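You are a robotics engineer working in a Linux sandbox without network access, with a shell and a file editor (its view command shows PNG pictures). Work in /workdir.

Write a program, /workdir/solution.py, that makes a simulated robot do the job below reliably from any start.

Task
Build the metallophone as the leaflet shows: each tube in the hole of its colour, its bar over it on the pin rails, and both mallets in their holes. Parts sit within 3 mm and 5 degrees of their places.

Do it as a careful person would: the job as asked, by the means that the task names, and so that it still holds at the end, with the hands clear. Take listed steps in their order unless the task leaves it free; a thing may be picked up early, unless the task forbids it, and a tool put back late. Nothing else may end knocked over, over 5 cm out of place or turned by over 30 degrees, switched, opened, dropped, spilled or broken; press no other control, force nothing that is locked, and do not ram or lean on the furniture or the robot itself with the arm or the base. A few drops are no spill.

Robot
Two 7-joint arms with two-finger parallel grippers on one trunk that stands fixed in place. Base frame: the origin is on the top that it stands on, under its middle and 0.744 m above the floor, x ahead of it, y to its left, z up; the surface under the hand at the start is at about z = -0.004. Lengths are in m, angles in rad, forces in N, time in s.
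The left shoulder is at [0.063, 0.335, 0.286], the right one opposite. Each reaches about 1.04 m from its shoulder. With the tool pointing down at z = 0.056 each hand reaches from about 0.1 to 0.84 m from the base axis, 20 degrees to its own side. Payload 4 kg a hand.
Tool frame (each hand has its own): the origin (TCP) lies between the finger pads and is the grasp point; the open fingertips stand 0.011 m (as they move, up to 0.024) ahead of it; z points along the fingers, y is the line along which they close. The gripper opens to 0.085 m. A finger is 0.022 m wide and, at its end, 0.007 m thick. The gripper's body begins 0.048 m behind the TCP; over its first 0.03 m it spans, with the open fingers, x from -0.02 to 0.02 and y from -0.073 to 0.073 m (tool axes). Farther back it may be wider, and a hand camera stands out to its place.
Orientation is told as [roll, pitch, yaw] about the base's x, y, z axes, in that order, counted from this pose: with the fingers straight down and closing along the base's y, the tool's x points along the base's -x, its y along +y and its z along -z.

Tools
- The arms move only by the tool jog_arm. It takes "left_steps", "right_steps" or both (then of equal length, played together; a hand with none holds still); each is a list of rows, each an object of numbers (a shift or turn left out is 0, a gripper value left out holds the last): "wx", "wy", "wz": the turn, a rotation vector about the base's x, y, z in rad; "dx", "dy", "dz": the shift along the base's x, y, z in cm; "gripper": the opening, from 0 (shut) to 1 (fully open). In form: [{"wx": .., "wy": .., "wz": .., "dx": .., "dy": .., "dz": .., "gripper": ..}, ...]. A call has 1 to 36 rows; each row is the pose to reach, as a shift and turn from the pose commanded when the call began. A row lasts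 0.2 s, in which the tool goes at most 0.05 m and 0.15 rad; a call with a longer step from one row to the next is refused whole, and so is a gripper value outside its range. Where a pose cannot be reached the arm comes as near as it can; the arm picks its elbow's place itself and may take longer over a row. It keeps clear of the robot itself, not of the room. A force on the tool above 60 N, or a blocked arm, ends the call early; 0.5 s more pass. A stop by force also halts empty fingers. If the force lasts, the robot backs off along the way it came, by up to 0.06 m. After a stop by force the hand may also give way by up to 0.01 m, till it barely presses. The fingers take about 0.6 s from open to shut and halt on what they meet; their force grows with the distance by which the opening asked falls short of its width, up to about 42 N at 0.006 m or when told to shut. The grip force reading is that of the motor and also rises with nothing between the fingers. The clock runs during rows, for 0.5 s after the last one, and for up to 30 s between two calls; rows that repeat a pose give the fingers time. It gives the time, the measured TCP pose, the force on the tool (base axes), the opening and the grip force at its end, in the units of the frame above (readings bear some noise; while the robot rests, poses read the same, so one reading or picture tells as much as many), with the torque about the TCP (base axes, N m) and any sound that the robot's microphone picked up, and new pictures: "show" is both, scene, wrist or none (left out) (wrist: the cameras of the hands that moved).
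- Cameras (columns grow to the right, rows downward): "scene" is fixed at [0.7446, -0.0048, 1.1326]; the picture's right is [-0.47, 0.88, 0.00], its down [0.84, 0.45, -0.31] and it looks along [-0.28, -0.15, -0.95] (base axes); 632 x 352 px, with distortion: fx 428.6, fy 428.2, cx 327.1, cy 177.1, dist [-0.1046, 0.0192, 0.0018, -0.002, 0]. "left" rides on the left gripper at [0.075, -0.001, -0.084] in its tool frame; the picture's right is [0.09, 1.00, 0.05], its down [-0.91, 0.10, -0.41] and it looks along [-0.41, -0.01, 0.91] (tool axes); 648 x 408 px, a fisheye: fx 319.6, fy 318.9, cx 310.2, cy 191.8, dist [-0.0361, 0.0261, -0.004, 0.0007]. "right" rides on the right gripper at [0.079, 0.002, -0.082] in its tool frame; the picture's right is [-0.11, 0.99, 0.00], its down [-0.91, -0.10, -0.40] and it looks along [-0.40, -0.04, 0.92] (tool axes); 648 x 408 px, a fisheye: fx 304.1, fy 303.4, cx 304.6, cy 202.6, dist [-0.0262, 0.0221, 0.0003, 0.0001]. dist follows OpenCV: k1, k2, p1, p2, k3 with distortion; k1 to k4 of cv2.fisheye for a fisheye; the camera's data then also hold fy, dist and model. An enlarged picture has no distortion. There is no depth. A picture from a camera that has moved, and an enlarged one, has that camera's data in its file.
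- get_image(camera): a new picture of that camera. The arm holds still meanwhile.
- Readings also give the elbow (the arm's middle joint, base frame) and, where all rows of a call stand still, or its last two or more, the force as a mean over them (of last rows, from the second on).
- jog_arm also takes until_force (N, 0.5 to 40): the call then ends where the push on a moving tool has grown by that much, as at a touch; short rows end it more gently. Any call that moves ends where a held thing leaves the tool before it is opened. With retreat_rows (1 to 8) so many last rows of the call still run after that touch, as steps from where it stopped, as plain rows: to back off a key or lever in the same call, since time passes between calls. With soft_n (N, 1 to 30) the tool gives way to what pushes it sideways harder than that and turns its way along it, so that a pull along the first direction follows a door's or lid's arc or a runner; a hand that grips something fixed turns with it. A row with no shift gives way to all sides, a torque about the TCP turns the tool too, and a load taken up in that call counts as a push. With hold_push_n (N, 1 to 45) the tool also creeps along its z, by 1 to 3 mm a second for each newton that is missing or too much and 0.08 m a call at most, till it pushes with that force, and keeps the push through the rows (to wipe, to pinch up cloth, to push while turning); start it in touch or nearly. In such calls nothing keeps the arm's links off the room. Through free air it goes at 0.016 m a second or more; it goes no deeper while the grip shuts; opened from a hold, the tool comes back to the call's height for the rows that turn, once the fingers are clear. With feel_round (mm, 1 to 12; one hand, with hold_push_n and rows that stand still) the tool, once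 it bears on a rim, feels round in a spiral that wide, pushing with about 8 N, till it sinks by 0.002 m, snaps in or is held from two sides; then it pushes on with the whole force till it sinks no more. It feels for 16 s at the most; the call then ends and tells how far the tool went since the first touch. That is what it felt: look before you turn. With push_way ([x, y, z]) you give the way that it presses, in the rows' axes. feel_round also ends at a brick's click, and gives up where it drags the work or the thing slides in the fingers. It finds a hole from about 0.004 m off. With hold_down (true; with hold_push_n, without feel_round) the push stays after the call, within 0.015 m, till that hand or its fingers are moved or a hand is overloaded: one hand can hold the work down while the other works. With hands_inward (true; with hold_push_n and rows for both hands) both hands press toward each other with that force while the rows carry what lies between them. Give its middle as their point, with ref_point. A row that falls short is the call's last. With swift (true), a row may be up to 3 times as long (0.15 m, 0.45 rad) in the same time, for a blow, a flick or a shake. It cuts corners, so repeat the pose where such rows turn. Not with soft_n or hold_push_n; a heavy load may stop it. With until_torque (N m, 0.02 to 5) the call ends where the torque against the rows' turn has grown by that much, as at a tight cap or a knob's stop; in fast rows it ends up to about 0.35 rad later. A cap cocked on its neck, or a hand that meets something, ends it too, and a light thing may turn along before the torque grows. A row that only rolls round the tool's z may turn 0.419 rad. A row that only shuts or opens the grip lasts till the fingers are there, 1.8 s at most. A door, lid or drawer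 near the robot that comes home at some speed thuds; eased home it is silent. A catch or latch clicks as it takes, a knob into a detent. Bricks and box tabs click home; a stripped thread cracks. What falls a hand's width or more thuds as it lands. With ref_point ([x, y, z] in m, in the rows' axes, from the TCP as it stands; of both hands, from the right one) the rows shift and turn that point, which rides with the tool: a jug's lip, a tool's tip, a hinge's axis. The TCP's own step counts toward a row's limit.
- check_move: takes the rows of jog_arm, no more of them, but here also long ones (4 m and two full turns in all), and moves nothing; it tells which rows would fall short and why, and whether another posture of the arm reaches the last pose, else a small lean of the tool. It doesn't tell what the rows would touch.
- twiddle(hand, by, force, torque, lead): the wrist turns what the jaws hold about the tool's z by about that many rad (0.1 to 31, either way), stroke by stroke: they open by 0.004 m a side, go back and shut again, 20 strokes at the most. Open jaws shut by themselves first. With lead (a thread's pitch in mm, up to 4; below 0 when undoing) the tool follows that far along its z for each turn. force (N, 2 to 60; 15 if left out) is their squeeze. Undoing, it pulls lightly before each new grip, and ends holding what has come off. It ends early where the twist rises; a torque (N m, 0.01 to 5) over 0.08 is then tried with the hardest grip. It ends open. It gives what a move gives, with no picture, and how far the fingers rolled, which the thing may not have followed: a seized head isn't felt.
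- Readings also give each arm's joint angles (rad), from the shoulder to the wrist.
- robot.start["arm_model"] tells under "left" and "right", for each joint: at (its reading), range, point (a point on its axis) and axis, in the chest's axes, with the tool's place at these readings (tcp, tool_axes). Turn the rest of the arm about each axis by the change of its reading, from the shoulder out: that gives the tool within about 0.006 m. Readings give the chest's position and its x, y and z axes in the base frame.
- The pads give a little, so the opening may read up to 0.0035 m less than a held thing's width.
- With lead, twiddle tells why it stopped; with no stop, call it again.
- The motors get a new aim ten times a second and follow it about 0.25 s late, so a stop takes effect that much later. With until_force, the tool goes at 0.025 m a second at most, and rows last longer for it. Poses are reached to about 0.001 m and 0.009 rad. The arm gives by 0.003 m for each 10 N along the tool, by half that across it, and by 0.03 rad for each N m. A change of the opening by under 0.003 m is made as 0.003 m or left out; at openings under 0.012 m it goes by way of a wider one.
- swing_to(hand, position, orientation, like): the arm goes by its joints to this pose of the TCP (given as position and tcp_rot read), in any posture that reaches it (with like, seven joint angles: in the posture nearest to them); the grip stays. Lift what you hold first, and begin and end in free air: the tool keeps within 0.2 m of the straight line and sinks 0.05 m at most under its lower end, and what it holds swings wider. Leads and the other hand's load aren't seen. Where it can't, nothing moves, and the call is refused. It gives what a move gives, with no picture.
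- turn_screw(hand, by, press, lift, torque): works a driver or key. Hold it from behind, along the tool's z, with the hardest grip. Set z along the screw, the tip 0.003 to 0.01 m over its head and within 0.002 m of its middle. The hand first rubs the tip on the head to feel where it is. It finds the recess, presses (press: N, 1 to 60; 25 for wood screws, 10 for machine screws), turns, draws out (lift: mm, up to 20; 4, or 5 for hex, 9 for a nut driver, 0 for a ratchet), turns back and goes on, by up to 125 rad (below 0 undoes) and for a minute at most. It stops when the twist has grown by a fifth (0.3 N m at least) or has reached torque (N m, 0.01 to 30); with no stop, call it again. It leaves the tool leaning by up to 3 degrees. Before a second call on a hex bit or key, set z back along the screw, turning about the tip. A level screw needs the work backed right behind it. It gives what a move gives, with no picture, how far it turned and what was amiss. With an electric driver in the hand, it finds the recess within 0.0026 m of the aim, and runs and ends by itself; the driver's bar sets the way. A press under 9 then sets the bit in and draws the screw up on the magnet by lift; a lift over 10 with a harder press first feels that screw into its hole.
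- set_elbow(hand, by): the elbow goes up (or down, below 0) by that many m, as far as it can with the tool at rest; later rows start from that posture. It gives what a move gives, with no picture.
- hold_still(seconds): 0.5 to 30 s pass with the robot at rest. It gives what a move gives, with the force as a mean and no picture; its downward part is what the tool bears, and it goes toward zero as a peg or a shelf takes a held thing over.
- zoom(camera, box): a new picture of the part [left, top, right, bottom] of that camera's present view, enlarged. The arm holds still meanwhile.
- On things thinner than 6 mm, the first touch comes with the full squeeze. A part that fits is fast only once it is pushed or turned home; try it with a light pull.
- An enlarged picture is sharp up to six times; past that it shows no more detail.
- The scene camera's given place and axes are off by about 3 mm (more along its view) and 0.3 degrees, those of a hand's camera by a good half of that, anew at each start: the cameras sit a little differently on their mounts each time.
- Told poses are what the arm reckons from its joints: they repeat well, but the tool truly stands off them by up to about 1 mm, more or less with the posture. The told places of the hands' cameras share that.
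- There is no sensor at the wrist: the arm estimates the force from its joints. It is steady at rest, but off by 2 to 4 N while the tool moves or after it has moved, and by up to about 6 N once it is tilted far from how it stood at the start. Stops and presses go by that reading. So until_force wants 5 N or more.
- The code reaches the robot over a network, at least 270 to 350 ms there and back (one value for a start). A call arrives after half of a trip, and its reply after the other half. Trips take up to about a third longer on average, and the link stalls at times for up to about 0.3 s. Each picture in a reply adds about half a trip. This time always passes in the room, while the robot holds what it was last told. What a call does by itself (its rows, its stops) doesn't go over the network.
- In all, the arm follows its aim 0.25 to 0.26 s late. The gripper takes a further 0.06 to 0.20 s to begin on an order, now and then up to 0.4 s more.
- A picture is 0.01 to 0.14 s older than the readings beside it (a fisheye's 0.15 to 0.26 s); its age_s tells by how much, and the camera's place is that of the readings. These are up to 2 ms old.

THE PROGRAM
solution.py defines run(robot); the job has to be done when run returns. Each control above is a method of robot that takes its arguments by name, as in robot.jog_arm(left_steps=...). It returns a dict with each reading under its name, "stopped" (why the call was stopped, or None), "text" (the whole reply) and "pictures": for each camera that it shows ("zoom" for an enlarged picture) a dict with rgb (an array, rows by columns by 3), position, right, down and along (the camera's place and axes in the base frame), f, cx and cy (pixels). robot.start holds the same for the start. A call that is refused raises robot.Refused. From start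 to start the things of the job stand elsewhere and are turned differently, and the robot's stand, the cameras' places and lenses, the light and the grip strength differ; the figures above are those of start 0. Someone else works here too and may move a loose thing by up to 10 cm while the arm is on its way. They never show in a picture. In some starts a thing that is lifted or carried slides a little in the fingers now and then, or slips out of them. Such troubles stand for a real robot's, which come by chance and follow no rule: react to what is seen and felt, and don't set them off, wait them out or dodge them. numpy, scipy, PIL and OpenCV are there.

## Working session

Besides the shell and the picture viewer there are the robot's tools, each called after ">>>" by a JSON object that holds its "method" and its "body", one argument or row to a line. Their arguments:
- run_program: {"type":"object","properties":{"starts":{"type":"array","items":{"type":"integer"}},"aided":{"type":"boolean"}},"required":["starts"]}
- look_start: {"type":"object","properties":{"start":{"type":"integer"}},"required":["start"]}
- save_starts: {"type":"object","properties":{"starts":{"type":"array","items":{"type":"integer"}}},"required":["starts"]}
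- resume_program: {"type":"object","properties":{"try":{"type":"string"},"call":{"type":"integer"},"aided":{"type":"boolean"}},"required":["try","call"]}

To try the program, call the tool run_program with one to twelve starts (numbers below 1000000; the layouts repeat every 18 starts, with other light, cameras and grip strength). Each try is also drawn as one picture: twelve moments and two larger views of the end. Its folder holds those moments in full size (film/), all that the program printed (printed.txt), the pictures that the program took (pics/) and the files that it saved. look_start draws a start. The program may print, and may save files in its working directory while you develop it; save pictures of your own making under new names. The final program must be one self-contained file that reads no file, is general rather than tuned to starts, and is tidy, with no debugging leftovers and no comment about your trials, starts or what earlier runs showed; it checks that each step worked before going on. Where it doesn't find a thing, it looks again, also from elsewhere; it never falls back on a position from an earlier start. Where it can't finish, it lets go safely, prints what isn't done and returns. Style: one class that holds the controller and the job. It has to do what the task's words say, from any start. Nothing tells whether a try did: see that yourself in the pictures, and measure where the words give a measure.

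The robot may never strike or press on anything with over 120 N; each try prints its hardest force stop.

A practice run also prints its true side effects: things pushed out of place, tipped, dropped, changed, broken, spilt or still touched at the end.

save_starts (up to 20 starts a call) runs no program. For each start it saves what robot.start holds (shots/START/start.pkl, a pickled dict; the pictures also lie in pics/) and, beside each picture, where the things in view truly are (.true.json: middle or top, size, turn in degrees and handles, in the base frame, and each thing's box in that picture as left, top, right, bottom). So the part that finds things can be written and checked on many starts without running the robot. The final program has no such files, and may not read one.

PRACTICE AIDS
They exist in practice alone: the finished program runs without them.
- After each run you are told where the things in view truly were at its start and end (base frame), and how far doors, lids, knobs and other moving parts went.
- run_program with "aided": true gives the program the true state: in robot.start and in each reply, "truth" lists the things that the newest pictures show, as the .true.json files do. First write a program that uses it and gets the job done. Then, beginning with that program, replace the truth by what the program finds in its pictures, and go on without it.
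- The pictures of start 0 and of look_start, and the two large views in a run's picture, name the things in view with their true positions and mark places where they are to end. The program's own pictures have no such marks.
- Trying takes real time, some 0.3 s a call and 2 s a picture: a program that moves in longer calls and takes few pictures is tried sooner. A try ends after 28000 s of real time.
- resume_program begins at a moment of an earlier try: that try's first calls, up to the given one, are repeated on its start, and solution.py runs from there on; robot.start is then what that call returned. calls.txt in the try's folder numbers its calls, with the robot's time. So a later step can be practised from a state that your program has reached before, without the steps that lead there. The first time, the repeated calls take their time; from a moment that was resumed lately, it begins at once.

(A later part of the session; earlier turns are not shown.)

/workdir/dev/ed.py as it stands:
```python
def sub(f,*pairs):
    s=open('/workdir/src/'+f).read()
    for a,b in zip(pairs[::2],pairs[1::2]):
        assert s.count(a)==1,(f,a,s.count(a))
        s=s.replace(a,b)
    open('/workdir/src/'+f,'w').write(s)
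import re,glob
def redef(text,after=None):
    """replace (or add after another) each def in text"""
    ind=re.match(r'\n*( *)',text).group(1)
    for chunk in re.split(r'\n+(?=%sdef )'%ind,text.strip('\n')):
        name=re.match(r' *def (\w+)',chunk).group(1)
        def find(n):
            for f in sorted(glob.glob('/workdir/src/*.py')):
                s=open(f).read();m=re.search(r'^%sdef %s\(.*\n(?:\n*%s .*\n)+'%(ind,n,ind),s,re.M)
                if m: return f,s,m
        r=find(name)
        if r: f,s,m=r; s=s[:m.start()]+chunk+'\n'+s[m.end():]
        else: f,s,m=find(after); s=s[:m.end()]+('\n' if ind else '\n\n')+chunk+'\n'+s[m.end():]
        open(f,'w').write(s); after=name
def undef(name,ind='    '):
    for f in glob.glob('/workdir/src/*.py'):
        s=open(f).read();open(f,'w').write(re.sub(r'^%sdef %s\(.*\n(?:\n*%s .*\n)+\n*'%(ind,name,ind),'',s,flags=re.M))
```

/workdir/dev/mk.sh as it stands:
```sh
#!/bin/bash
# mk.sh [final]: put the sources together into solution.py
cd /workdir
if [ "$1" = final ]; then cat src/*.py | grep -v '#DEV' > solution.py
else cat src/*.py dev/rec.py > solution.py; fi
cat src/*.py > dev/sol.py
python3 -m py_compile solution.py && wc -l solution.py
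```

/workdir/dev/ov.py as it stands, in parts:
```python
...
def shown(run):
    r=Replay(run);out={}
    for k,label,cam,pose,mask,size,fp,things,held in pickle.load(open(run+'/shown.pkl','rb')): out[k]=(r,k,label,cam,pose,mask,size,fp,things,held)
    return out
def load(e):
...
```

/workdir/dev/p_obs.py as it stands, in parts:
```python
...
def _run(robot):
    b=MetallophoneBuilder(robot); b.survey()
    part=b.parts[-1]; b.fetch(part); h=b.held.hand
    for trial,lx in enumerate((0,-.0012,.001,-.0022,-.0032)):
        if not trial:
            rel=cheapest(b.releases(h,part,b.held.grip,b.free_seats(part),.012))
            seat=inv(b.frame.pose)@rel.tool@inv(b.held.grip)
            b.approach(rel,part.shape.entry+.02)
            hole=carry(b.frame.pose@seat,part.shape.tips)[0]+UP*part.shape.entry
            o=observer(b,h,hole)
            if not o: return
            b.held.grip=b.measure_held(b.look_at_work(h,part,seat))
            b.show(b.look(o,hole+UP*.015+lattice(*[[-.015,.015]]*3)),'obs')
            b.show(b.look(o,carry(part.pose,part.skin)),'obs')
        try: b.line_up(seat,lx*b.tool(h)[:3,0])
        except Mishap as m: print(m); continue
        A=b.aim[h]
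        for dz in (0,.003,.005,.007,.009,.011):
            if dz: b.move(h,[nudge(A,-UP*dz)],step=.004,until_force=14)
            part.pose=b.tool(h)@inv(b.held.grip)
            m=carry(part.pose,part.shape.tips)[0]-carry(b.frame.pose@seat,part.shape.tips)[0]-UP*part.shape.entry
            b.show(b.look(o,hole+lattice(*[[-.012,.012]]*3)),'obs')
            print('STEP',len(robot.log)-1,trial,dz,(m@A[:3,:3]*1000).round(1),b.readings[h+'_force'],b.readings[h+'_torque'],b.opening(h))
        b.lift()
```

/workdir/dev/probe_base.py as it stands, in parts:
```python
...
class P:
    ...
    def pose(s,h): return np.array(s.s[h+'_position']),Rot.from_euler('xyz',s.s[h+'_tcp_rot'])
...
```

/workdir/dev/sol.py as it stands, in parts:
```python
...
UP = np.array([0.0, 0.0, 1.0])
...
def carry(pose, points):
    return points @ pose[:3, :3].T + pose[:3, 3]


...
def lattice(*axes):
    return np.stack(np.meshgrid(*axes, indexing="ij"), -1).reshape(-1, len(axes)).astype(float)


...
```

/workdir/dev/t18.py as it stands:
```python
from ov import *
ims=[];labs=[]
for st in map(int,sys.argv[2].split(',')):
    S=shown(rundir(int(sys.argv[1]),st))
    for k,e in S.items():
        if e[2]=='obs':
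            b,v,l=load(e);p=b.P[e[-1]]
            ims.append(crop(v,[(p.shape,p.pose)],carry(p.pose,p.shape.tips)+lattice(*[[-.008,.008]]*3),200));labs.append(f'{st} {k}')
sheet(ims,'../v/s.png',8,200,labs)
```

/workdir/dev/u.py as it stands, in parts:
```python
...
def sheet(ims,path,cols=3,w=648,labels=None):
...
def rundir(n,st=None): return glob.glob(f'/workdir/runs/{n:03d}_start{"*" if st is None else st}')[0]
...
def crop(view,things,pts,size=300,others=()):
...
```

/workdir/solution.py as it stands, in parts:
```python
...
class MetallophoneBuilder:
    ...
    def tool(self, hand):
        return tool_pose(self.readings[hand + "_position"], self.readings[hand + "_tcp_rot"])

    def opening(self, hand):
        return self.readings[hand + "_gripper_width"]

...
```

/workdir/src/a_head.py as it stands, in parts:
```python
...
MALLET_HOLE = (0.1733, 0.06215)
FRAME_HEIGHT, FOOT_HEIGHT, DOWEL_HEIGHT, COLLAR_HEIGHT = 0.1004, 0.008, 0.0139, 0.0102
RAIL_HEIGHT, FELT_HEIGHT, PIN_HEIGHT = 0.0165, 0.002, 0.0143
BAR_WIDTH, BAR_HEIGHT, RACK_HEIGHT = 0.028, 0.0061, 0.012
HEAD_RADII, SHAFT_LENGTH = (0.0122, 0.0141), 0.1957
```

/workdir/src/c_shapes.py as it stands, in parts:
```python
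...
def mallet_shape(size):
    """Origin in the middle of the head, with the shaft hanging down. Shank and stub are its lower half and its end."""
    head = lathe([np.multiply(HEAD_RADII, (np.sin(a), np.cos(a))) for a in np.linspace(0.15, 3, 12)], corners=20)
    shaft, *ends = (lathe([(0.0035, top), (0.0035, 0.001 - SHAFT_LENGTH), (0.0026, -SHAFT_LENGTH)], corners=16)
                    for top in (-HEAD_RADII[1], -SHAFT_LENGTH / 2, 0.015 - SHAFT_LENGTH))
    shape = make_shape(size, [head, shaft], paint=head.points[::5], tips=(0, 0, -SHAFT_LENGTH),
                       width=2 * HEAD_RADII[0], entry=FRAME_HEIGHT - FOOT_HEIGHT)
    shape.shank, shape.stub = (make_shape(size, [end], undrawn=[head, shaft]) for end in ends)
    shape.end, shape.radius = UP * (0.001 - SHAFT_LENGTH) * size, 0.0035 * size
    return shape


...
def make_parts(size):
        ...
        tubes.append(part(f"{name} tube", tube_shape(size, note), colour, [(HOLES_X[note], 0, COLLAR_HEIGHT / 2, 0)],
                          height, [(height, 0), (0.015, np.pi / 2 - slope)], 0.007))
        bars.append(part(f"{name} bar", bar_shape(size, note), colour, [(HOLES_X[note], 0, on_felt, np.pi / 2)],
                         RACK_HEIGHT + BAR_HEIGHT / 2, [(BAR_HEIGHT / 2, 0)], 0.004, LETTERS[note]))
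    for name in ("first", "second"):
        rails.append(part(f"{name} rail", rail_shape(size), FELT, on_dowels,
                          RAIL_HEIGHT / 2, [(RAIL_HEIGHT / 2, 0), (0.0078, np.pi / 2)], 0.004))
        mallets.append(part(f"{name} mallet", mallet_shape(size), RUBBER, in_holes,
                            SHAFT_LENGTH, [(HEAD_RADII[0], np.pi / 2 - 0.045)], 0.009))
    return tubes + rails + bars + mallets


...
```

View /workdir/v/s.png

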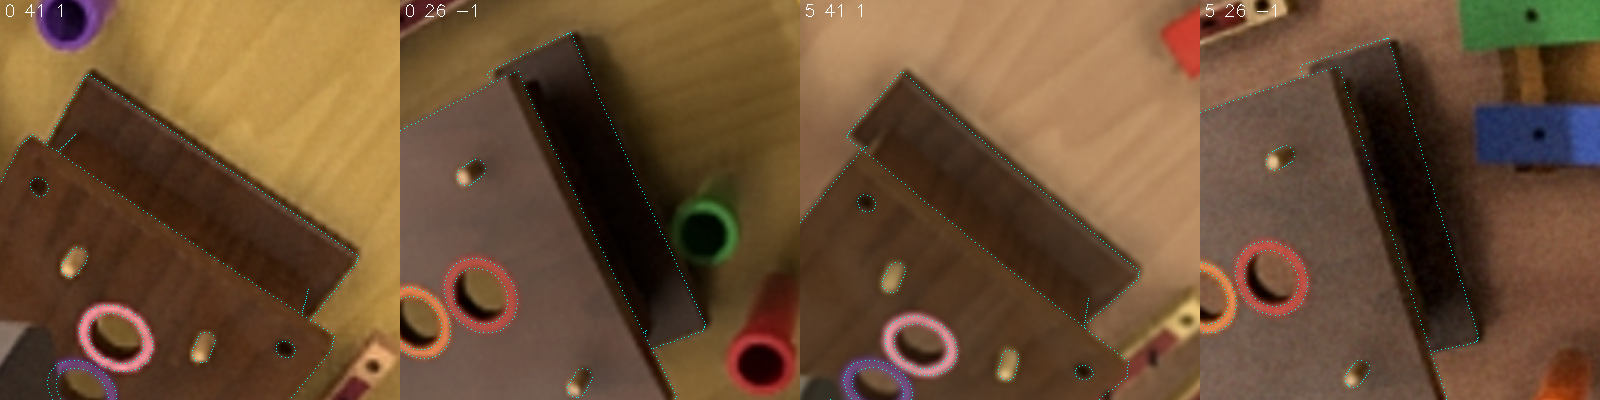

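```bash
cd /workdir/dev && python3 - <<'EOF'
from ed import *
sub('a_head.py','0.1004, 0.008, 0.0139','0.1004, 0.013, 0.0139','HEAD_RADII, SHAFT_LENGTH = (0.0122, 0.0141), 0.1957','HEAD_RADII, SHAFT_LENGTH, SHAFT_TAPER, STAND_FLOOR = (0.0122, 0.0141), 0.1907, 0.003, 0.005')
sub('c_shapes.py','(0.0035, 0.001 - SHAFT_LENGTH), (0.0026, -SHAFT_LENGTH)','(0.0035, SHAFT_TAPER - SHAFT_LENGTH), (0.002, -SHAFT_LENGTH)',
 'UP * (0.001 - SHAFT_LENGTH) * size','UP * (SHAFT_TAPER - SHAFT_LENGTH) * size','SHAFT_LENGTH, [(HEAD_RADII[0], np.pi','SHAFT_LENGTH + STAND_FLOOR, [(HEAD_RADII[0], np.pi')
EOF
for s in 5 9; do echo == $s; sed '/^first rail/q' ../runs/010_start$s/printed.txt | grep -E '^[a-z]+ tube |entered|short' | cut -c1-70 | tr -d '\n' | sed 's/\([a-z]* tube\)/\n\1/g; s/  */ /g; s/entered/\n   /g'; done
```

```text
== 5

red tube right 109.5 68 
    [[-0.4, 1.2, -8.2]] [-0.1, -0.1, -0.2] short 0.4 drop 0.003 [-2.2, 3.1, 1.7]
orange tube right 166.3 86 
    [[-0.8, 0.9, -7.7]] [0.2, 0.1, 0.9] short -0.1 drop 0.003 [1.0, -0.5, 1.4]
yellow tube left 191.8 103 
    [[0.9, -0.9, -8.6]] [-1.5, 1.5, 1.9] short -0.0 drop 0.003 [-0.2, 0.6, 1.4]
green tube left 231.9 125 
    [[0.5, -0.8, -4.9]] [-1.5, 2.2, 6.3] short -1.2 drop 0.003 [0.2, 2.5, 0.6]
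teal tube right 260.5 143 
    [[0.4, 1.1, -8.0]] [-0.9, 0.9, 0.8] short -0.1 drop 0.003 [-0.5, 1.4, 0.8]
blue tube right 306.4 164 
    [[0.8, 0.8, -3.9]] [-1.1, 0.9, 8.4] 
    [[-0.0, -0.0, -3.8]] [-2.5, 0.6, 8.8] 
    [[0.7, 0.4, -3.9]] [-2.8, -0.7, 9.1] 
    [[-0.6, 0.1, -4.0]] [-0.8, -0.2, 8.4] 
    [[0.6, 0.7, -3.7]] [-2.5, -1.4, 7.5] 
    [[-0.7, 0.9, -3.8]] [-0.7, 0.1, 9.2] 
    [[0.1, 0.8, -3.8]] [-3.1, 3.3, 10.1]
blue tube right 404.5 241 
    [[0.1, 0.7, -7.8]] [-1.0, 0.5, 1.1] short 0.4 drop 0.004 [-3.8, 1.5, 2.8]
purple tube right 429.3 258 
    [[-0.0, 0.4, -4.4]] [-2.2, 0.5, 6.9] 
    [[-0.1, 0.8, -4.4]] [-1.2, -0.4, 6.6] 
    [[-0.2, 0.7, -3.8]] [-2.6, -2.8, 9.8] 
    [[-0.9, -0.0, -8.4]] [0.8, 2.2, -0.2] short -0.1 drop 0.003 [0.8, 3.1, 1.1]
pink tube left 484.5 301 
    [[0.2, 0.1, -7.9]] [-1.5, 0.0, -0.3] short 0.1 drop 0.003 [-0.3, 0.0, 1.9]== 9

red tube right 111.1 67 
    [[1.1, 0.5, -8.3]] [0.4, -3.3, -0.8] short -0.3 drop 0.003 [0.7, -2.2, -0.6]
orange tube right 179.1 88 
    [[1.9, -0.4, -5.0]] [-1.8, -3.9, 5.8] short 10.7 drop 0.003 [0.7, -2.4, 0.7]
orange tube right 250.8 133
orange tube right 331.9 180 
    [[-0.1, -0.5, -7.6]] [0.0, -1.7, 1.3] short 0.5 drop 0.002 [-1.8, -4.6, -0.3]
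yellow tube right 377.2 198 
    [[-0.3, -0.4, -7.7]] [0.2, -1.6, 0.4] short -0.2 drop 0.002 [1.2, -2.6, 3.2]
green tube left 408.3 216 
    [[-0.3, 0.6, -4.8]] [-2.1, -0.3, 4.5] short -0.9 drop 0.004 [-0.2, -2.1, 0.1]
teal tube right 457.8 240 
    [[1.1, -0.3, -4.3]] [-2.7, -3.4, 11.5] 
    [[-0.0, -0.1, -4.3]] [0.5, -4.9, 8.7] 
    [[0.5, -0.0, -4.2]] [-2.7, -6.1, 11.3] 
    [[-0.2, -0.8, -4.2]] [-0.7, -1.2, 7.6] 
    [[0.7, -0.7, -4.4]] [-1.3, -3.1, 9.5] 
    [[0.1, -0.1, -4.5]] [1.1, -4.7, 10.8] 
    [[0.8, -1.6, -4.7]] [-1.8, -2.1, 9.8] short 0.3 drop 0.004 [3.1, -5.2, 5.0]
blue tube right 567.3 321 
    [[-0.3, -0.6, -7.7]] [1.6, -2.2, 0.3] short -0.8 drop 0.003 [0.5, -2.6, 0.6]
purple tube left 597.9 339 !! check left hand would fall short: row 14, 15, 16, 17, 18, 19, 20
purple tube left 604.2 342 !! check left hand would fall short: row 13, 14, 15, 16, 17, 18, 19
purple tube left 604.2 343 !! check left hand would fall short: row 13, 14, 15, 16, 17, 18, 19
purple tube right 604.2 344
purple tube left 687.1 390 
    [[0.0, -0.7, -8.2]] [-0.9, -0.5, 0.5] short 0.6 drop 0.003 [-0.8, -0.6, 1.7]
pink tube right 731.5 409 
    [[-0.5, 0.7, -3.8]] [-1.9, -3.8, 12.2] 
    [[-1.0, 0.7, -7.8]] [1.0, -2.0, 0.2] short -0.2 drop 0.004 [0.8, -0.8, -0.5]
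```

```bash
cd /workdir/dev && python3 - <<'EOF'
s=open('p_obs.py').read()
s=s.replace("part=b.parts[-1]","part=b.parts[5 if b.size<1.01 else 4]")
s=s.replace("enumerate((0,-.0012,.001,-.0022,-.0032))","enumerate(([0,0,0],[-.0012,0,0],[.0012,0,0],[0,.0012,0],[0,-.0012,0]))").replace("lx*b.tool(h)[:3,0]","b.tool(h)[:3,:3]@lx*[1,1,0]")
s=s.replace("(0,.003,.005,.007,.009,.011)","(0,.004,.006,.008,.011,.014)").replace("[[-.012,.012]]","[[-.018,.018]]").replace("b.readings[h+'_torque'],","").replace("b.opening(h))","A[2,:3].round(2))")
open('p_obs2.py','w').write(s)
EOF
grep -h calib ../runs/010_start[59]/printed.txt | cut -c1-60; grep -h '^frame' ../runs/010_start[59]/printed.txt; cd .. && dev/mk.sh && cat dev/p_obs2.py >> solution.py
```

```text
calib [ 0.1  0.4 -1.3 -5.2  0.3  0.2  0.4 -0.8 -0.3  0.3  0.
calib [-3.3  0.5  4.8 -3.7 17.   0.1  0.4 -2.5 -0.2  0.1 -1.
frame right 0.8087700192533326 [ 0.4515 -0.1505  0.0934] 0.98
frame right 0.6381390738006829 [ 0.3795 -0.237   0.0974] 1.02
1620 solution.py
```

>>> {"method": "run_program", "body": {
  "starts": [5,9]
}}

```text
start 5: the program ran to its end; ended at 234 s after 161 calls; force stops 0; side effects: wg tube5 is still touched; picture: runs/015_start5/film.png
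truly, at the start (base frame, m): red resonator tube middle [0.581, -0.419, 0.034], turned 122.0 degrees; red tone bar middle [0.24, 0.15, 0.009], turned 26.0 degrees; orange resonator tube middle [0.509, -0.39, 0.03], turned 112.0 degrees; orange tone bar middle [0.732, -0.3, 0.009], turned 22.0 degrees; yellow resonator tube middle [0.128, -0.032, 0.026], turned 124.0 degrees; yellow tone bar middle [0.401, 0.204, 0.009], turned 27.0 degrees; green resonator tube middle [0.222, -0.122, 0.024], turned 150.0 degrees; green tone bar middle [0.688, -0.333, 0.009], turned -150.0 degrees; teal resonator tube middle [0.087, 0.069, 0.021], turned 175.0 degrees; teal tone bar middle [0.291, 0.17, 0.009], turned 30.0 degrees; blue resonator tube middle [0.705, -0.514, 0.018], turned 143.0 degrees; blue tone bar middle [0.634, -0.357, 0.009], turned -154.0 degrees; purple resonator tube middle [0.64, -0.474, 0.015], turned 111.0 degrees; purple tone bar middle [0.348, 0.189, 0.009], turned -144.0 degrees; pink resonator tube middle [0.171, -0.076, 0.014], turned 150.0 degrees; pink tone bar middle [0.787, -0.263, 0.009], turned 46.0 degrees
truly, at the end (base frame, m): red resonator tube middle [0.581, -0.419, 0.034], turned 122.0 degrees; red tone bar middle [0.24, 0.15, 0.009], turned 26.0 degrees; orange resonator tube middle [0.509, -0.39, 0.03], turned 112.0 degrees; orange tone bar middle [0.732, -0.3, 0.009], turned 22.0 degrees; yellow resonator tube middle [0.128, -0.032, 0.026], turned 124.0 degrees; yellow tone bar middle [0.401, 0.204, 0.009], turned 27.0 degrees; green resonator tube middle [0.222, -0.122, 0.024], turned 150.0 degrees; green tone bar middle [0.688, -0.333, 0.009], turned -150.0 degrees; teal resonator tube middle [0.087, 0.069, 0.021], turned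 175.0 degrees; teal tone bar middle [0.291, 0.17, 0.009], turned 30.0 degrees; blue resonator tube middle [0.417, -0.108, 0.124], turned -167.0 degrees; blue tone bar middle [0.634, -0.357, 0.009], turned -154.0 degrees; purple resonator tube middle [0.64, -0.474, 0.015], turned 111.0 degrees; purple tone bar middle [0.348, 0.189, 0.009], turned -144.0 degrees; pink resonator tube middle [0.171, -0.076, 0.014], turned 150.0 degrees; pink tone bar middle [0.787, -0.263, 0.009], turned 46.0 degrees

start 9: the program ran to its end; ended at 245 s after 167 calls; force stops 0; side effects: wg tube4 is still touched; picture: runs/015_start9/film.png
truly, at the start (base frame, m): red resonator tube middle [0.116, -0.051, 0.041], turned 109.0 degrees; red tone bar middle [0.328, 0.151, 0.013], turned -147.0 degrees; orange resonator tube middle [0.105, 0.085, 0.036], turned 100.0 degrees; orange tone bar middle [0.649, -0.469, 0.013], turned 21.0 degrees; yellow resonator tube middle [0.529, -0.661, 0.032], turned 88.0 degrees; yellow tone bar middle [0.189, 0.059, 0.013], turned 34.0 degrees; green resonator tube middle [0.06, -0.062, 0.03], turned 125.0 degrees; green tone bar middle [0.708, -0.458, 0.013], turned 23.0 degrees; teal resonator tube middle [0.469, -0.603, 0.027], turned 106.0 degrees; teal tone bar middle [0.277, 0.115, 0.013], turned -139.0 degrees; blue resonator tube middle [0.395, -0.553, 0.024], turned 84.0 degrees; blue tone bar middle [0.237, 0.086, 0.013], turned -145.0 degrees; purple resonator tube middle [0.253, -0.039, 0.021], turned 107.0 degrees; purple tone bar middle [0.595, -0.491, 0.013], turned 17.0 degrees; pink resonator tube middle [0.468, -0.501, 0.02], turned 125.0 degrees; pink tone bar middle [0.539, -0.5, 0.013], turned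 -153.0 degrees
truly, at the end (base frame, m): red resonator tube middle [0.116, -0.051, 0.041], turned 109.0 degrees; red tone bar middle [0.328, 0.151, 0.013], turned -147.0 degrees; orange resonator tube middle [0.105, 0.085, 0.036], turned 100.0 degrees; orange tone bar middle [0.649, -0.469, 0.013], turned 21.0 degrees; yellow resonator tube middle [0.529, -0.661, 0.032], turned 88.0 degrees; yellow tone bar middle [0.189, 0.059, 0.013], turned 34.0 degrees; green resonator tube middle [0.06, -0.062, 0.03], turned 125.0 degrees; green tone bar middle [0.708, -0.458, 0.013], turned 23.0 degrees; teal resonator tube middle [0.366, -0.221, 0.139], turned 149.0 degrees; teal tone bar middle [0.277, 0.115, 0.013], turned -139.0 degrees; blue resonator tube middle [0.395, -0.553, 0.024], turned 84.0 degrees; blue tone bar middle [0.237, 0.086, 0.013], turned -145.0 degrees; purple resonator tube middle [0.253, -0.039, 0.021], turned 107.0 degrees; purple tone bar middle [0.595, -0.491, 0.013], turned 17.0 degrees; pink resonator tube middle [0.468, -0.501, 0.02], turned 125.0 degrees; pink tone bar middle [0.539, -0.5, 0.013], turned -153.0 degrees
```

```bash
cd /workdir && for s in 5 9; do grep -E 'STEP|observer|!!|CRASH|Error|^it|^[a-z]* tube' runs/015_start$s/printed.txt | cut -c1-90; done; cd dev; sed -i 's/lattice(\*\[\[-.008,.008\]\]\*3)/lattice(*[[-.008,.008]]*3)*(1+("tube" in e[-1])*.6)/' t18.py;  python3 t18.py 15 5
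```

```text
blue tube right 106.5 68
observer (np.float64(0.8), 0.25, 0.22, -1.57, np.float64(0.011803115721906211))
STEP 87 0 0 [-0.   0.3 -2.5] [0.1, -0.3, 0.4] [ 0.  0. -1.]
STEP 89 0 0.004 [0.1 0.6 1.1] [-0.3, -0.3, 1.3] [ 0.  0. -1.]
STEP 91 0 0.006 [0.1 0.4 3.2] [-0.2, -0.2, 1.6] [ 0.  0. -1.]
STEP 93 0 0.008 [-0.5  0.7  5.4] [-0.6, 0.2, 1.9] [ 0.  0. -1.]
STEP 95 0 0.011 [-0.6  0.5  8.4] [0.1, 0.6, 1.9] [ 0.  0. -1.]
STEP 97 0 0.014 [ 0.3 -0.1 10.8] [0.2, 0.0, 1.7] [ 0.  0. -1.]
STEP 102 1 0 [-0.7  0.3 -2.5] [-1.1, 0.1, 0.9] [-0.02  0.   -1.  ]
STEP 104 1 0.004 [-0.5  0.9  0.7] [-1.3, 0.5, 1.4] [-0.02  0.   -1.  ]
STEP 106 1 0.006 [-0.6  0.7  4.5] [-1.1, -0.4, 1.0] [-0.02  0.   -1.  ]
STEP 108 1 0.008 [-0.3  0.7  5. ] [-1.3, -0.5, 1.1] [-0.02  0.   -1.  ]
STEP 110 1 0.011 [-0.2  0.3  8.7] [-0.5, -0.2, 0.9] [-0.02  0.   -1.  ]
STEP 112 1 0.014 [-0.3  0.5 11. ] [-0.7, 0.0, 0.9] [-0.02  0.   -1.  ]
STEP 117 2 0 [ 0.8 -0.4 -3.6] [-0.3, -0.1, 0.1] [-0.07  0.01 -1.  ]
STEP 119 2 0.004 [ 0.9 -0.1  0.4] [0.2, 0.7, 0.3] [-0.07  0.01 -1.  ]
STEP 121 2 0.006 [1.  0.  2.9] [-0.2, 0.4, 0.5] [-0.07  0.01 -1.  ]
STEP 123 2 0.008 [1.  0.1 5. ] [-0.4, 0.1, 1.0] [-0.07  0.01 -1.  ]
STEP 125 2 0.011 [ 1.3 -0.1  8.3] [-0.2, 0.6, 1.1] [-0.07  0.01 -1.  ]
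STEP 127 2 0.014 [ 1.5 -0.2 10.4] [0.1, 0.7, 1.2] [-0.07  0.01 -1.  ]
STEP 134 3 0 [-0.1  1.9 -2.9] [0.0, 0.5, 0.9] [-0.07  0.01 -1.  ]
STEP 136 3 0.004 [0.1 0.8 0.7] [-0.8, 0.1, 1.9] [-0.07  0.01 -1.  ]
STEP 138 3 0.006 [-0.2  0.9  0.7] [-2.4, -1.6, 5.8] [-0.07  0.01 -1.  ]
STEP 140 3 0.008 [0.1 0.8 6.3] [-1.1, -0.4, 0.7] [-0.07  0.01 -1.  ]
STEP 142 3 0.011 [0.2 1.  8. ] [-1.8, -1.1, 2.2] [-0.07  0.01 -1.  ]
STEP 144 3 0.014 [ 1.   1.1 11.1] [-2.3, -1.5, 2.4] [-0.07  0.01 -1.  ]
STEP 150 4 0 [ 0.1 -0.6 -2.8] [-0.1, 1.2, 0.0] [-0.11  0.03 -0.99]
STEP 152 4 0.004 [ 0.4 -0.7  1. ] [0.2, 0.9, 0.1] [-0.11  0.03 -0.99]
STEP 154 4 0.006 [ 1.  -0.5  3.7] [0.0, 1.1, 0.5] [-0.11  0.03 -0.99]
STEP 156 4 0.008 [ 1.1 -0.7  4.4] [0.2, 2.4, 0.7] [-0.11  0.03 -0.99]
STEP 158 4 0.011 [ 1.3 -1.   7.4] [0.7, 2.2, 1.0] [-0.11  0.03 -0.99]
STEP 160 4 0.014 [ 1.6 -1.3 10.6] [0.9, 1.6, 0.8] [-0.11  0.03 -0.99]
teal tube right 107.7 67
observer (np.float64(0.8), 0.25, 0.3, 3.141592653589793, np.float64(0.020069026645096313))
STEP 84 0 0 [ 0.2 -0.3 -3.7] [1.9, -2.4, 0.7] [ 0.01  0.01 -1.  ]
STEP 86 0 0.004 [0.4 0.1 0.5] [1.4, -0.8, 0.2] [ 0.01  0.01 -1.  ]
STEP 88 0 0.006 [0.2 0.1 2.3] [0.4, -2.6, -0.4] [ 0.01  0.01 -1.  ]
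STEP 90 0 0.008 [ 0.4 -0.1  4.7] [0.2, -2.1, 0.3] [ 0.01  0.01 -1.  ]
STEP 92 0 0.011 [-0.  -0.1  7.3] [0.0, -0.8, 0.4] [ 0.01  0.01 -1.  ]
STEP 94 0 0.014 [-0.3 -0.1 10.3] [1.0, -1.5, 0.6] [ 0.01  0.01 -1.  ]
STEP 104 1 0 [-1.3 -0.5 -3.4] [1.2, -2.0, -0.7] [-0.01  0.01 -1.  ]
STEP 106 1 0.004 [-1.  -0.2 -0.9] [1.3, -2.9, 2.4] [-0.01  0.01 -1.  ]
STEP 108 1 0.006 [-1.   0.2 -0.7] [0.2, -3.2, 8.8] [-0.01  0.01 -1.  ]
STEP 110 1 0.008 [-0.9  1.3  1.1] [-2.3, -1.5, 9.7] [-0.01  0.01 -1.  ]
STEP 112 1 0.011 [-0.3  1.3  5. ] [-2.2, -2.6, 11.1] [-0.01  0.01 -1.  ]
STEP 114 1 0.014 [-0.3  1.5  7.9] [-2.6, -1.1, 12.6] [-0.01  0.01 -1.  ]
STEP 119 2 0 [ 0.7  0.1 -2.7] [0.5, -4.1, -0.1] [ 0.06  0.02 -1.  ]
STEP 121 2 0.004 [ 0.7 -0.2  1.6] [0.9, -1.9, -0.3] [ 0.06  0.02 -1.  ]
STEP 123 2 0.006 [0.4 0.1 2.9] [1.5, -2.7, 0.3] [ 0.06  0.02 -1.  ]
STEP 125 2 0.008 [0.3 0.2 4.9] [1.1, -3.8, -0.7] [ 0.06  0.02 -1.  ]
STEP 127 2 0.011 [0.3 0.2 6.8] [0.4, -3.5, 0.5] [ 0.06  0.02 -1.  ]
STEP 129 2 0.014 [-0.   0.   9.7] [-0.5, -1.8, 0.0] [ 0.06  0.02 -1.  ]
STEP 139 3 0 [ 0.1  0.7 -2.6] [0.4, -1.9, -0.3] [ 0.06  0.01 -1.  ]
STEP 141 3 0.004 [0.4 0.1 2.1] [-0.5, -3.6, 0.0] [ 0.06  0.01 -1.  ]
STEP 143 3 0.006 [ 0.3 -0.   2.2] [-2.8, -2.9, 3.4] [ 0.06  0.01 -1.  ]
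STEP 145 3 0.008 [-0.2  0.3  5.4] [-0.8, -2.3, 2.0] [ 0.06  0.01 -1.  ]
STEP 147 3 0.011 [-0.6  0.2  9.1] [-1.9, -4.7, 1.1] [ 0.06  0.01 -1.  ]
STEP 149 3 0.014 [-0.6  0.2 10.8] [-1.9, -4.0, 1.1] [ 0.06  0.01 -1.  ]
STEP 156 4 0 [-0.1 -1.5 -4.2] [0.3, -2.1, -0.1] [ 0.04  0.02 -1.  ]
STEP 158 4 0.004 [-0.3 -1.1  0.3] [0.5, -3.0, -1.0] [ 0.04  0.02 -1.  ]
STEP 160 4 0.006 [-0.3 -1.2  2.4] [1.2, -1.3, -1.1] [ 0.04  0.02 -1.  ]
STEP 162 4 0.008 [-0.4 -1.1  3.8] [1.5, -1.2, 0.1] [ 0.04  0.02 -1.  ]
STEP 164 4 0.011 [ 0.  -1.1  7.1] [1.0, -1.3, 0.4] [ 0.04  0.02 -1.  ]
STEP 166 4 0.014 [-0.8 -1.1 10.1] [0.7, -0.9, 0.5] [ 0.04  0.02 -1.  ]
```

View /workdir/v/s.png

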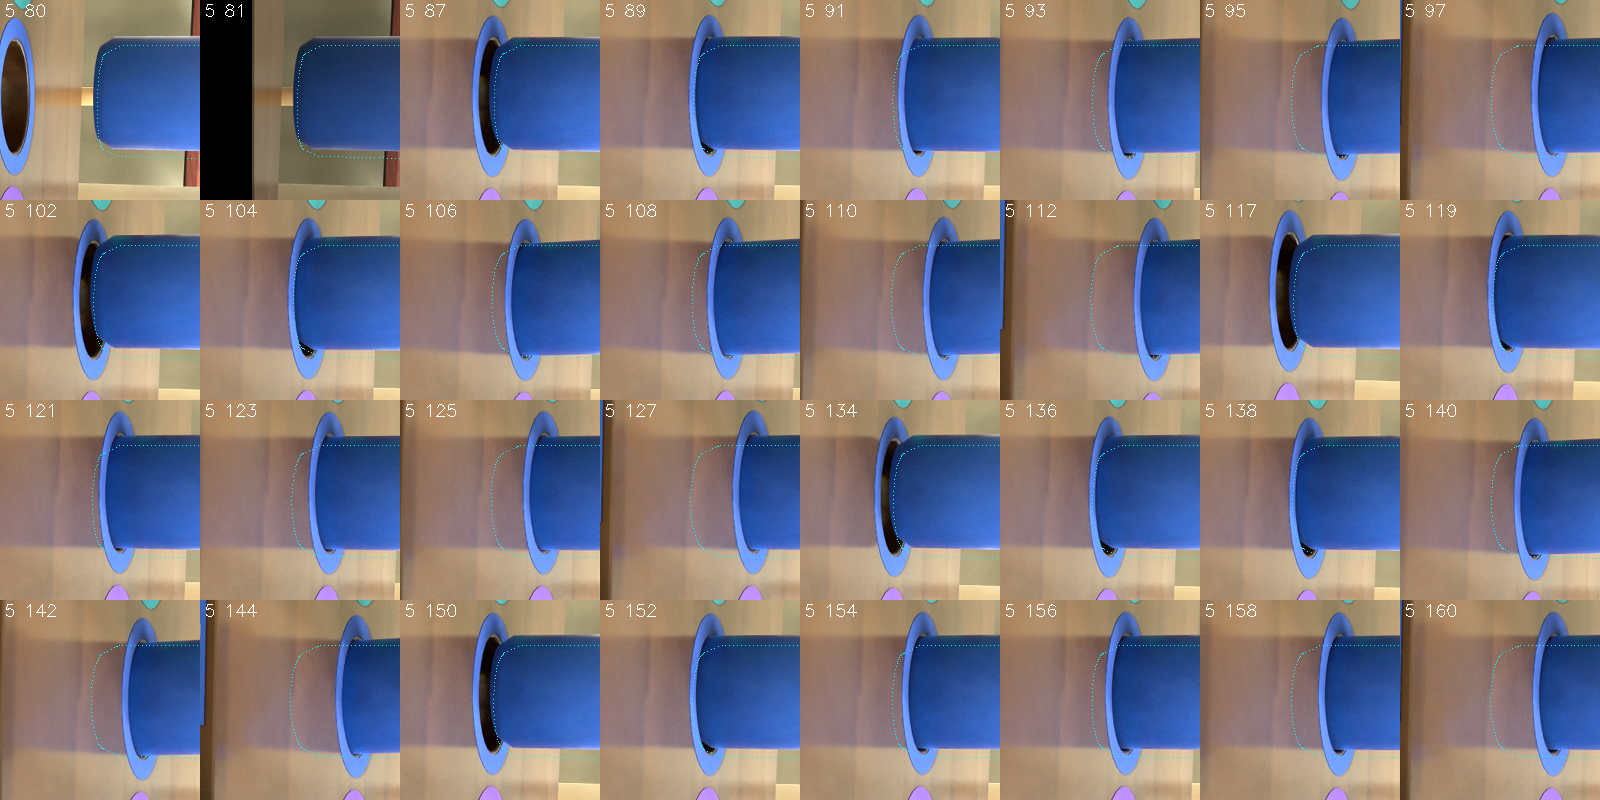

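```bash
cd /workdir/dev && cat > t21.py <<'EOF'
from ov import *
ims=[];labs=[]
S=shown(rundir(15,9))
for k in (84,86,104,106,108,110,112,114):
    e=S[k];b,v,l=load(e);p=b.P[e[-1]]
    c=carry(b.frame.pose@p.seats[0],p.shape.tips)+UP*p.shape.entry
    ims.append(crop(v,[(p.shape,p.pose)],c+UP*.006+lattice(*[[-.014,.014]]*3),330)[::-1,::-1]);labs.append(f'{k}')
sheet(ims,'../v/s.png',4,330,labs)
EOF
python3 t21.py
```

```text
(no output)
```

View /workdir/v/s.png

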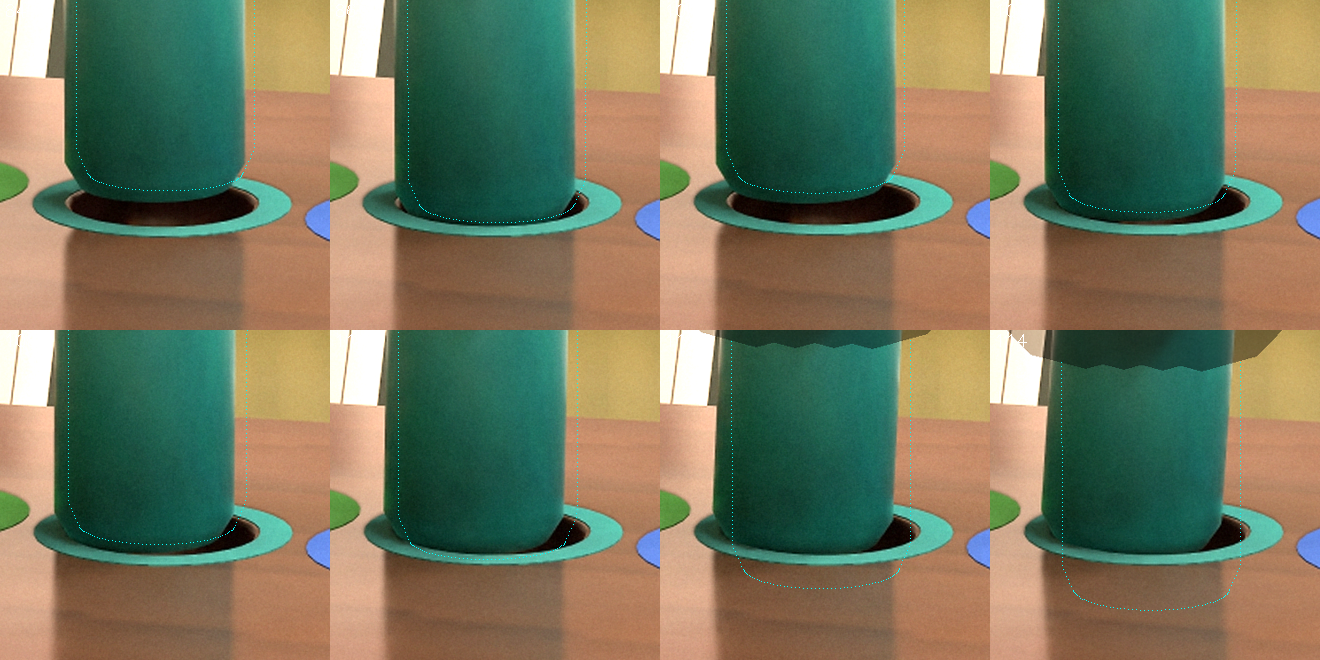

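```bash
cd /workdir/dev && cat > t22.py <<'EOF'
import re,glob,sys,numpy as np
np.set_printoptions(precision=1,suppress=True,linewidth=200)
for d in sorted(sum((glob.glob(f'/workdir/runs/{int(r):03d}_*') for r in sys.argv[1].split(',')),[])):
    D={};kind=None;first=False
    for l in open(d+'/printed.txt'):
        m=re.match(r'\w+ (tube|rail|bar|mallet) (left|right)',l)
        if m: kind=m.group(1)+' '+m.group(2)[0]
        if l.startswith('   closed'): first=True
        if l.startswith('   held') and first:
            first=False;D.setdefault(kind,[]).append([float(x) for x in re.findall(r'-?[\d.]+',l)][:7])
    print(d[-7:],' | '.join(f'{k} {len(v)} {np.median(v,0)[[1,2,3,5]]}' for k,v in sorted(D.items(),reverse=True)))
EOF
python3 t22.py 10
```

```text
_start0 tube r 6 [ 0.3  0.   0.2 -4.5] | tube l 2 [ 0.1  0.  -0.2 -1.5] | rail r 2 [-0.1  0.3 -1.1  4. ] | mallet r 1 [  0.9  -0.1  -0.9 -43. ] | mallet l 1 [  0.3  -0.1  -0.6 -12. ] | bar r 8 [-0.1 -0.3  0.4 -2. ]
_start1 tube r 7 [-0.1 -0.6 -0.3 -4. ] | tube l 1 [ 0.6  0.8  0.2 -5. ] | rail r 2 [-0.2 -0.8 -0.9  2. ] | mallet r 1 [-0.4 -0.4  0.7 10. ] | mallet l 1 [-0.1  0.7  0.4  0. ] | bar r 8 [-0.1 -0.6 -0.3  0.5]
_start5 tube r 6 [ 0.6  0.1 -0.2 -4. ] | tube l 3 [ 0.1  0.3 -0.1 -5. ] | rail r 2 [-0.1 -0.8 -0.9 -3. ] | mallet l 2 [  0.6  -0.2  -0.1 -41.5] | bar r 8 [ 0.4 -0.2 -0.2 -2. ]
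_start9 tube r 7 [ 0.7  0.  -0.5 -3. ] | tube l 2 [ 0.5 -0.1 -0.1 -5. ] | rail r 2 [-0.2 -0.7 -2.  -1. ] | mallet l 2 [  0.2   0.6  -0.1 -12.5] | bar r 8 [ 0.2 -0.3  0.  -3. ]
```

```bash
cd /workdir/dev && grep -h -m3 -E '^   (held|pick)' ../runs/015_start*/printed.txt; cat > t23.py <<'EOF'
from ov import *
ims=[];labs=[]
for run,st,name in ((15,9,'teal'),(15,5,'blue'),(10,9,'pink'),(10,1,'blue')):
    S=shown(rundir(run,st))
    k=[k for k,e in S.items() if e[2]=='held' and e[-1]==name+' tube'][1]
    e=S[k];b,v,l=load(e);p=b.P[e[-1]]
    ims.append(crop(v,[(p.shape,p.pose),(b.frame.shape,b.frame.pose)],carry(p.pose,p.skin),400));labs.append(f'{st} {k}')
sheet(ims,'../v/s.png',4,400,labs)
EOF
python3 t23.py
```

```text
   pick 0.76 [0.3, 2.1, 1.3] [0, 0, -1]
   held 0.86 [0.6, 0.0, -0.3] [2, -3, 2]
   held 0.85 [-0.0, 0.0, 0.0] [0, 0, 1]
   pick 0.56 [-0.5, 1.7, 1.4] [0, 0, 2]
   held 0.80 [0.9, 0.1, -0.8] [7, -3, 2]
   held 0.83 [-0.0, 0.0, 0.0] [0, 0, 1]
```

View /workdir/v/s.png

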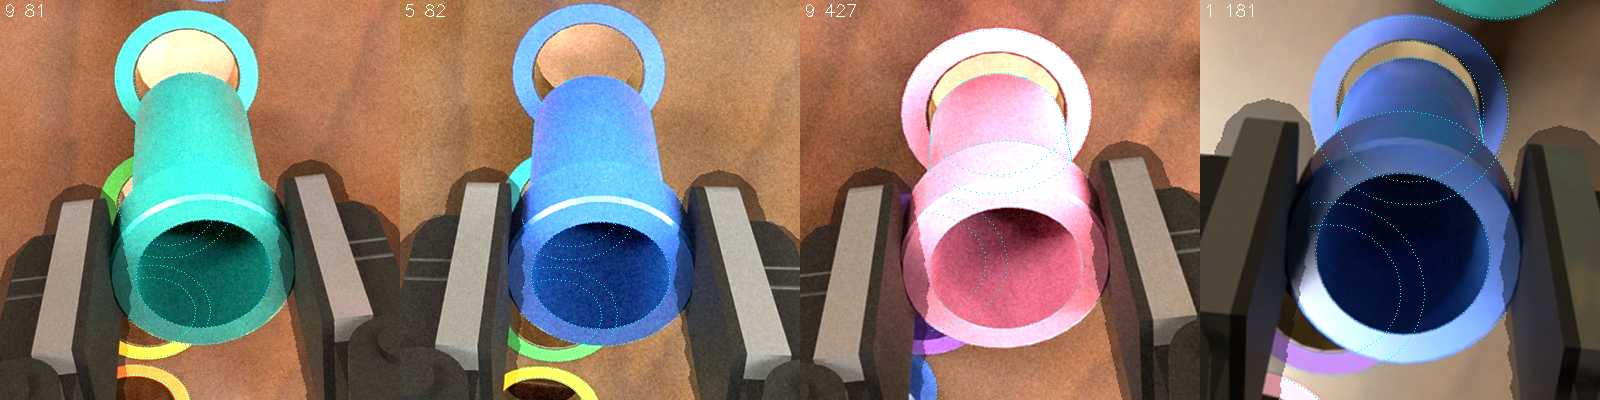

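```bash
cd /workdir/dev && cat > t22.py <<'EOF'
import re,glob,sys,numpy as np
np.set_printoptions(precision=1,suppress=True,linewidth=200)
for d in sorted(sum((glob.glob(f'/workdir/runs/{int(r):03d}_*') for r in sys.argv[1].split(',')),[])):
    D={};kind=None;first=False
    for l in open(d+'/printed.txt'):
        m=re.match(r'\w+ (tube|rail|bar|mallet) (left|right)',l);x=[float(x) for x in re.findall(r'-?\d[\d.]*',l)]
        if m: kind=m.group(1)+' '+m.group(2)[0]
        if l.startswith('   pick'): pz=x[3]
        if l.startswith('   closed'): first=True;w=x[0]
        if l.startswith('   held') and first:
            first=False;D.setdefault(kind,[]).append([pz,x[1],x[3],w])
    print(d[-7:],' | '.join(f'{k} {len(v)} {np.median(v,0)}' for k,v in sorted(D.items(),reverse=True)))
EOF
python3 t22.py 10; for s in 0 1 5 9; do grep '^   frame' ../runs/010_start$s/printed.txt | tr -d '[],' | awk '{z+=$5; if(NR%6==0) printf "%.1f ", z}'; echo; done; grep -h calib -A1 ../runs/010_start*/printed.txt | grep -v leaflet | grep -v '^--' | cut -c1-200
```

```text
_start0 tube r 6 [0.8 0.3 0.2 0.3] | tube l 2 [ 1.   0.1 -0.2  0.1] | rail r 2 [-0.1 -0.1 -1.1  0.4] | mallet r 1 [-0.1  0.9 -0.9 -1.8] | mallet l 1 [ 0.   0.3 -0.6 -1.8] | bar r 8 [-0.9 -0.1  0.4  0.1]
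_start1 tube r 7 [ 0.9 -0.1 -0.3  0.6] | tube l 1 [ 0.5  0.6  0.2 -0.4] | rail r 2 [ 0.  -0.2 -0.9  0.5] | mallet r 1 [-0.2 -0.4  0.7 -0.7] | mallet l 1 [-0.1 -0.1  0.4 -0.7] | bar r 8 [-0.4 -0.1 -0.3  0.2]
_start5 tube r 6 [ 0.9  0.6 -0.2  0.3] | tube l 3 [ 0.9  0.1 -0.1  0.3] | rail r 2 [ 0.  -0.1 -0.9  0.8] | mallet l 2 [ 0.   0.6 -0.1 -0.7] | bar r 8 [-0.5  0.4 -0.2  0.1]
_start9 tube r 7 [ 1.3  0.7 -0.5  0.2] | tube l 2 [ 1.1  0.5 -0.1  0.4] | rail r 2 [ 0.1 -0.2 -2.   0.3] | mallet l 2 [ 0.1  0.2 -0.1 -0.9] | bar r 8 [-0.6  0.2  0.  -0.1]
-0.6 -0.2 -0.0 -0.1 -0.1 -0.1 -0.5 -0.3 -0.2 0.5 0.5 0.7 0.4 0.5 1.2 
-0.2 -0.2 -0.2 -0.2 0.1 0.1 0.1 0.3 0.9 -0.6 -0.3 0.8 0.9 1.0 
0.4 0.4 0.6 0.1 0.4 0.2 0.5 0.3 -0.1 0.1 0.3 -0.1 -0.1 0.8 0.8 0.8 0.5 
1.1 1.0 0.6 0.8 0.6 0.9 0.8 0.9 0.6 1.2 0.7 0.1 1.6 1.4 1.5 2.0 
calib [  0.6   0.7  -1.1  -6.7 -19.2   0.1   0.4   0.9  -0.5  -0.1  -1.   -0.1   0.3   0.5   0.1  -0.2  -1.    0.4   1.3   1.5   0.1  -0.1   0.3] 0.19 0.75
calib [  1.3  -0.2   2.5  -2.6 -18.8   0.4   0.6   0.9  -0.9   0.4  -0.1  -0.6   0.   -0.    0.   -0.1   0.2   0.9   0.7   1.7   0.2  -0.3   0.6] 0.52 1.67
calib [ 0.1  0.4 -1.3 -5.2  0.3  0.2  0.4 -0.8 -0.3  0.3  0.5  0.4 -0.2  1.1 -0.4 -1.4  0.7  1.1 -0.2  1.5 -0.1 -0.2 -0.3] 0.27 1.02
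calib [-3.3  0.5  4.8 -3.7 17.   0.1  0.4 -2.5 -0.2  0.1 -1.3  0.5 -0.3 -1.1  0.6  0.   0.8  0.4  0.  -0.6 -0.2 -0.5 -0.4] 0.24 0.9
```

```bash
cd /workdir/dev && sed -n '/^blue tube right 306/,/^blue tube right 404/p' ../runs/010_start5/printed.txt | grep -E 'held|entered|pick|closed' | head -16; cat > t23.py <<'EOF'
from ov import *
ims=[];labs=[]
for run,st,name in ((10,5,'blue'),(10,9,'teal')):
    S=shown(rundir(run,st))
    for k in [k for k,e in S.items() if e[2]=='held' and e[-1]==name+' tube'][1:6]:
        e=S[k];b,v,l=load(e);p=b.P[e[-1]]
        ims.append(crop(v,[(p.shape,p.pose),(b.frame.shape,b.frame.pose)],carry(p.pose,p.skin),320));labs.append(f'{st} {k} {b.readings[v.camera+"_force"][2]}')
sheet(ims,'../v/s.png',5,320,labs)
EOF
python3 t23.py
```

```text
   pick 0.71 [1.0, 1.5, 1.4] [0, 0, -2]
   closed 0.28 [0.3, 0.1, 0.2] [-3, 0, -5]
   held 0.86 [0.5, -0.0, -0.1] [2, -4, 1]
   held 0.87 [-0.0, 0.0, 0.0] [-1, 0, 0]
   held 0.86 [0.0, 0.0, -0.1] [2, -6, -1]
   entered [[0.8, 0.8, -3.9]] [-1.1, 0.9, 8.4]
   held 0.84 [0.0, -0.0, 0.0] [-4, 10, 1]
   held 0.87 [-0.0, 0.0, 0.0] [0, 0, 0]
   held 0.81 [0.0, -0.0, -0.2] [5, -12, 0]
   entered [[-0.0, -0.0, -3.8]] [-2.5, 0.6, 8.8]
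   held 0.86 [0.0, -0.0, 0.0] [-3, 18, 2]
   held 0.85 [-0.0, 0.0, -0.0] [0, 0, 1]
   held 0.85 [-0.0, -0.0, -0.0] [0, 2, 0]
   entered [[0.7, 0.4, -3.9]] [-2.8, -0.7, 9.1]
   held 0.87 [0.1, 0.0, -0.1] [-1, -1, 2]
   held 0.87 [-0.0, -0.0, 0.1] [0, 0, 1]
```

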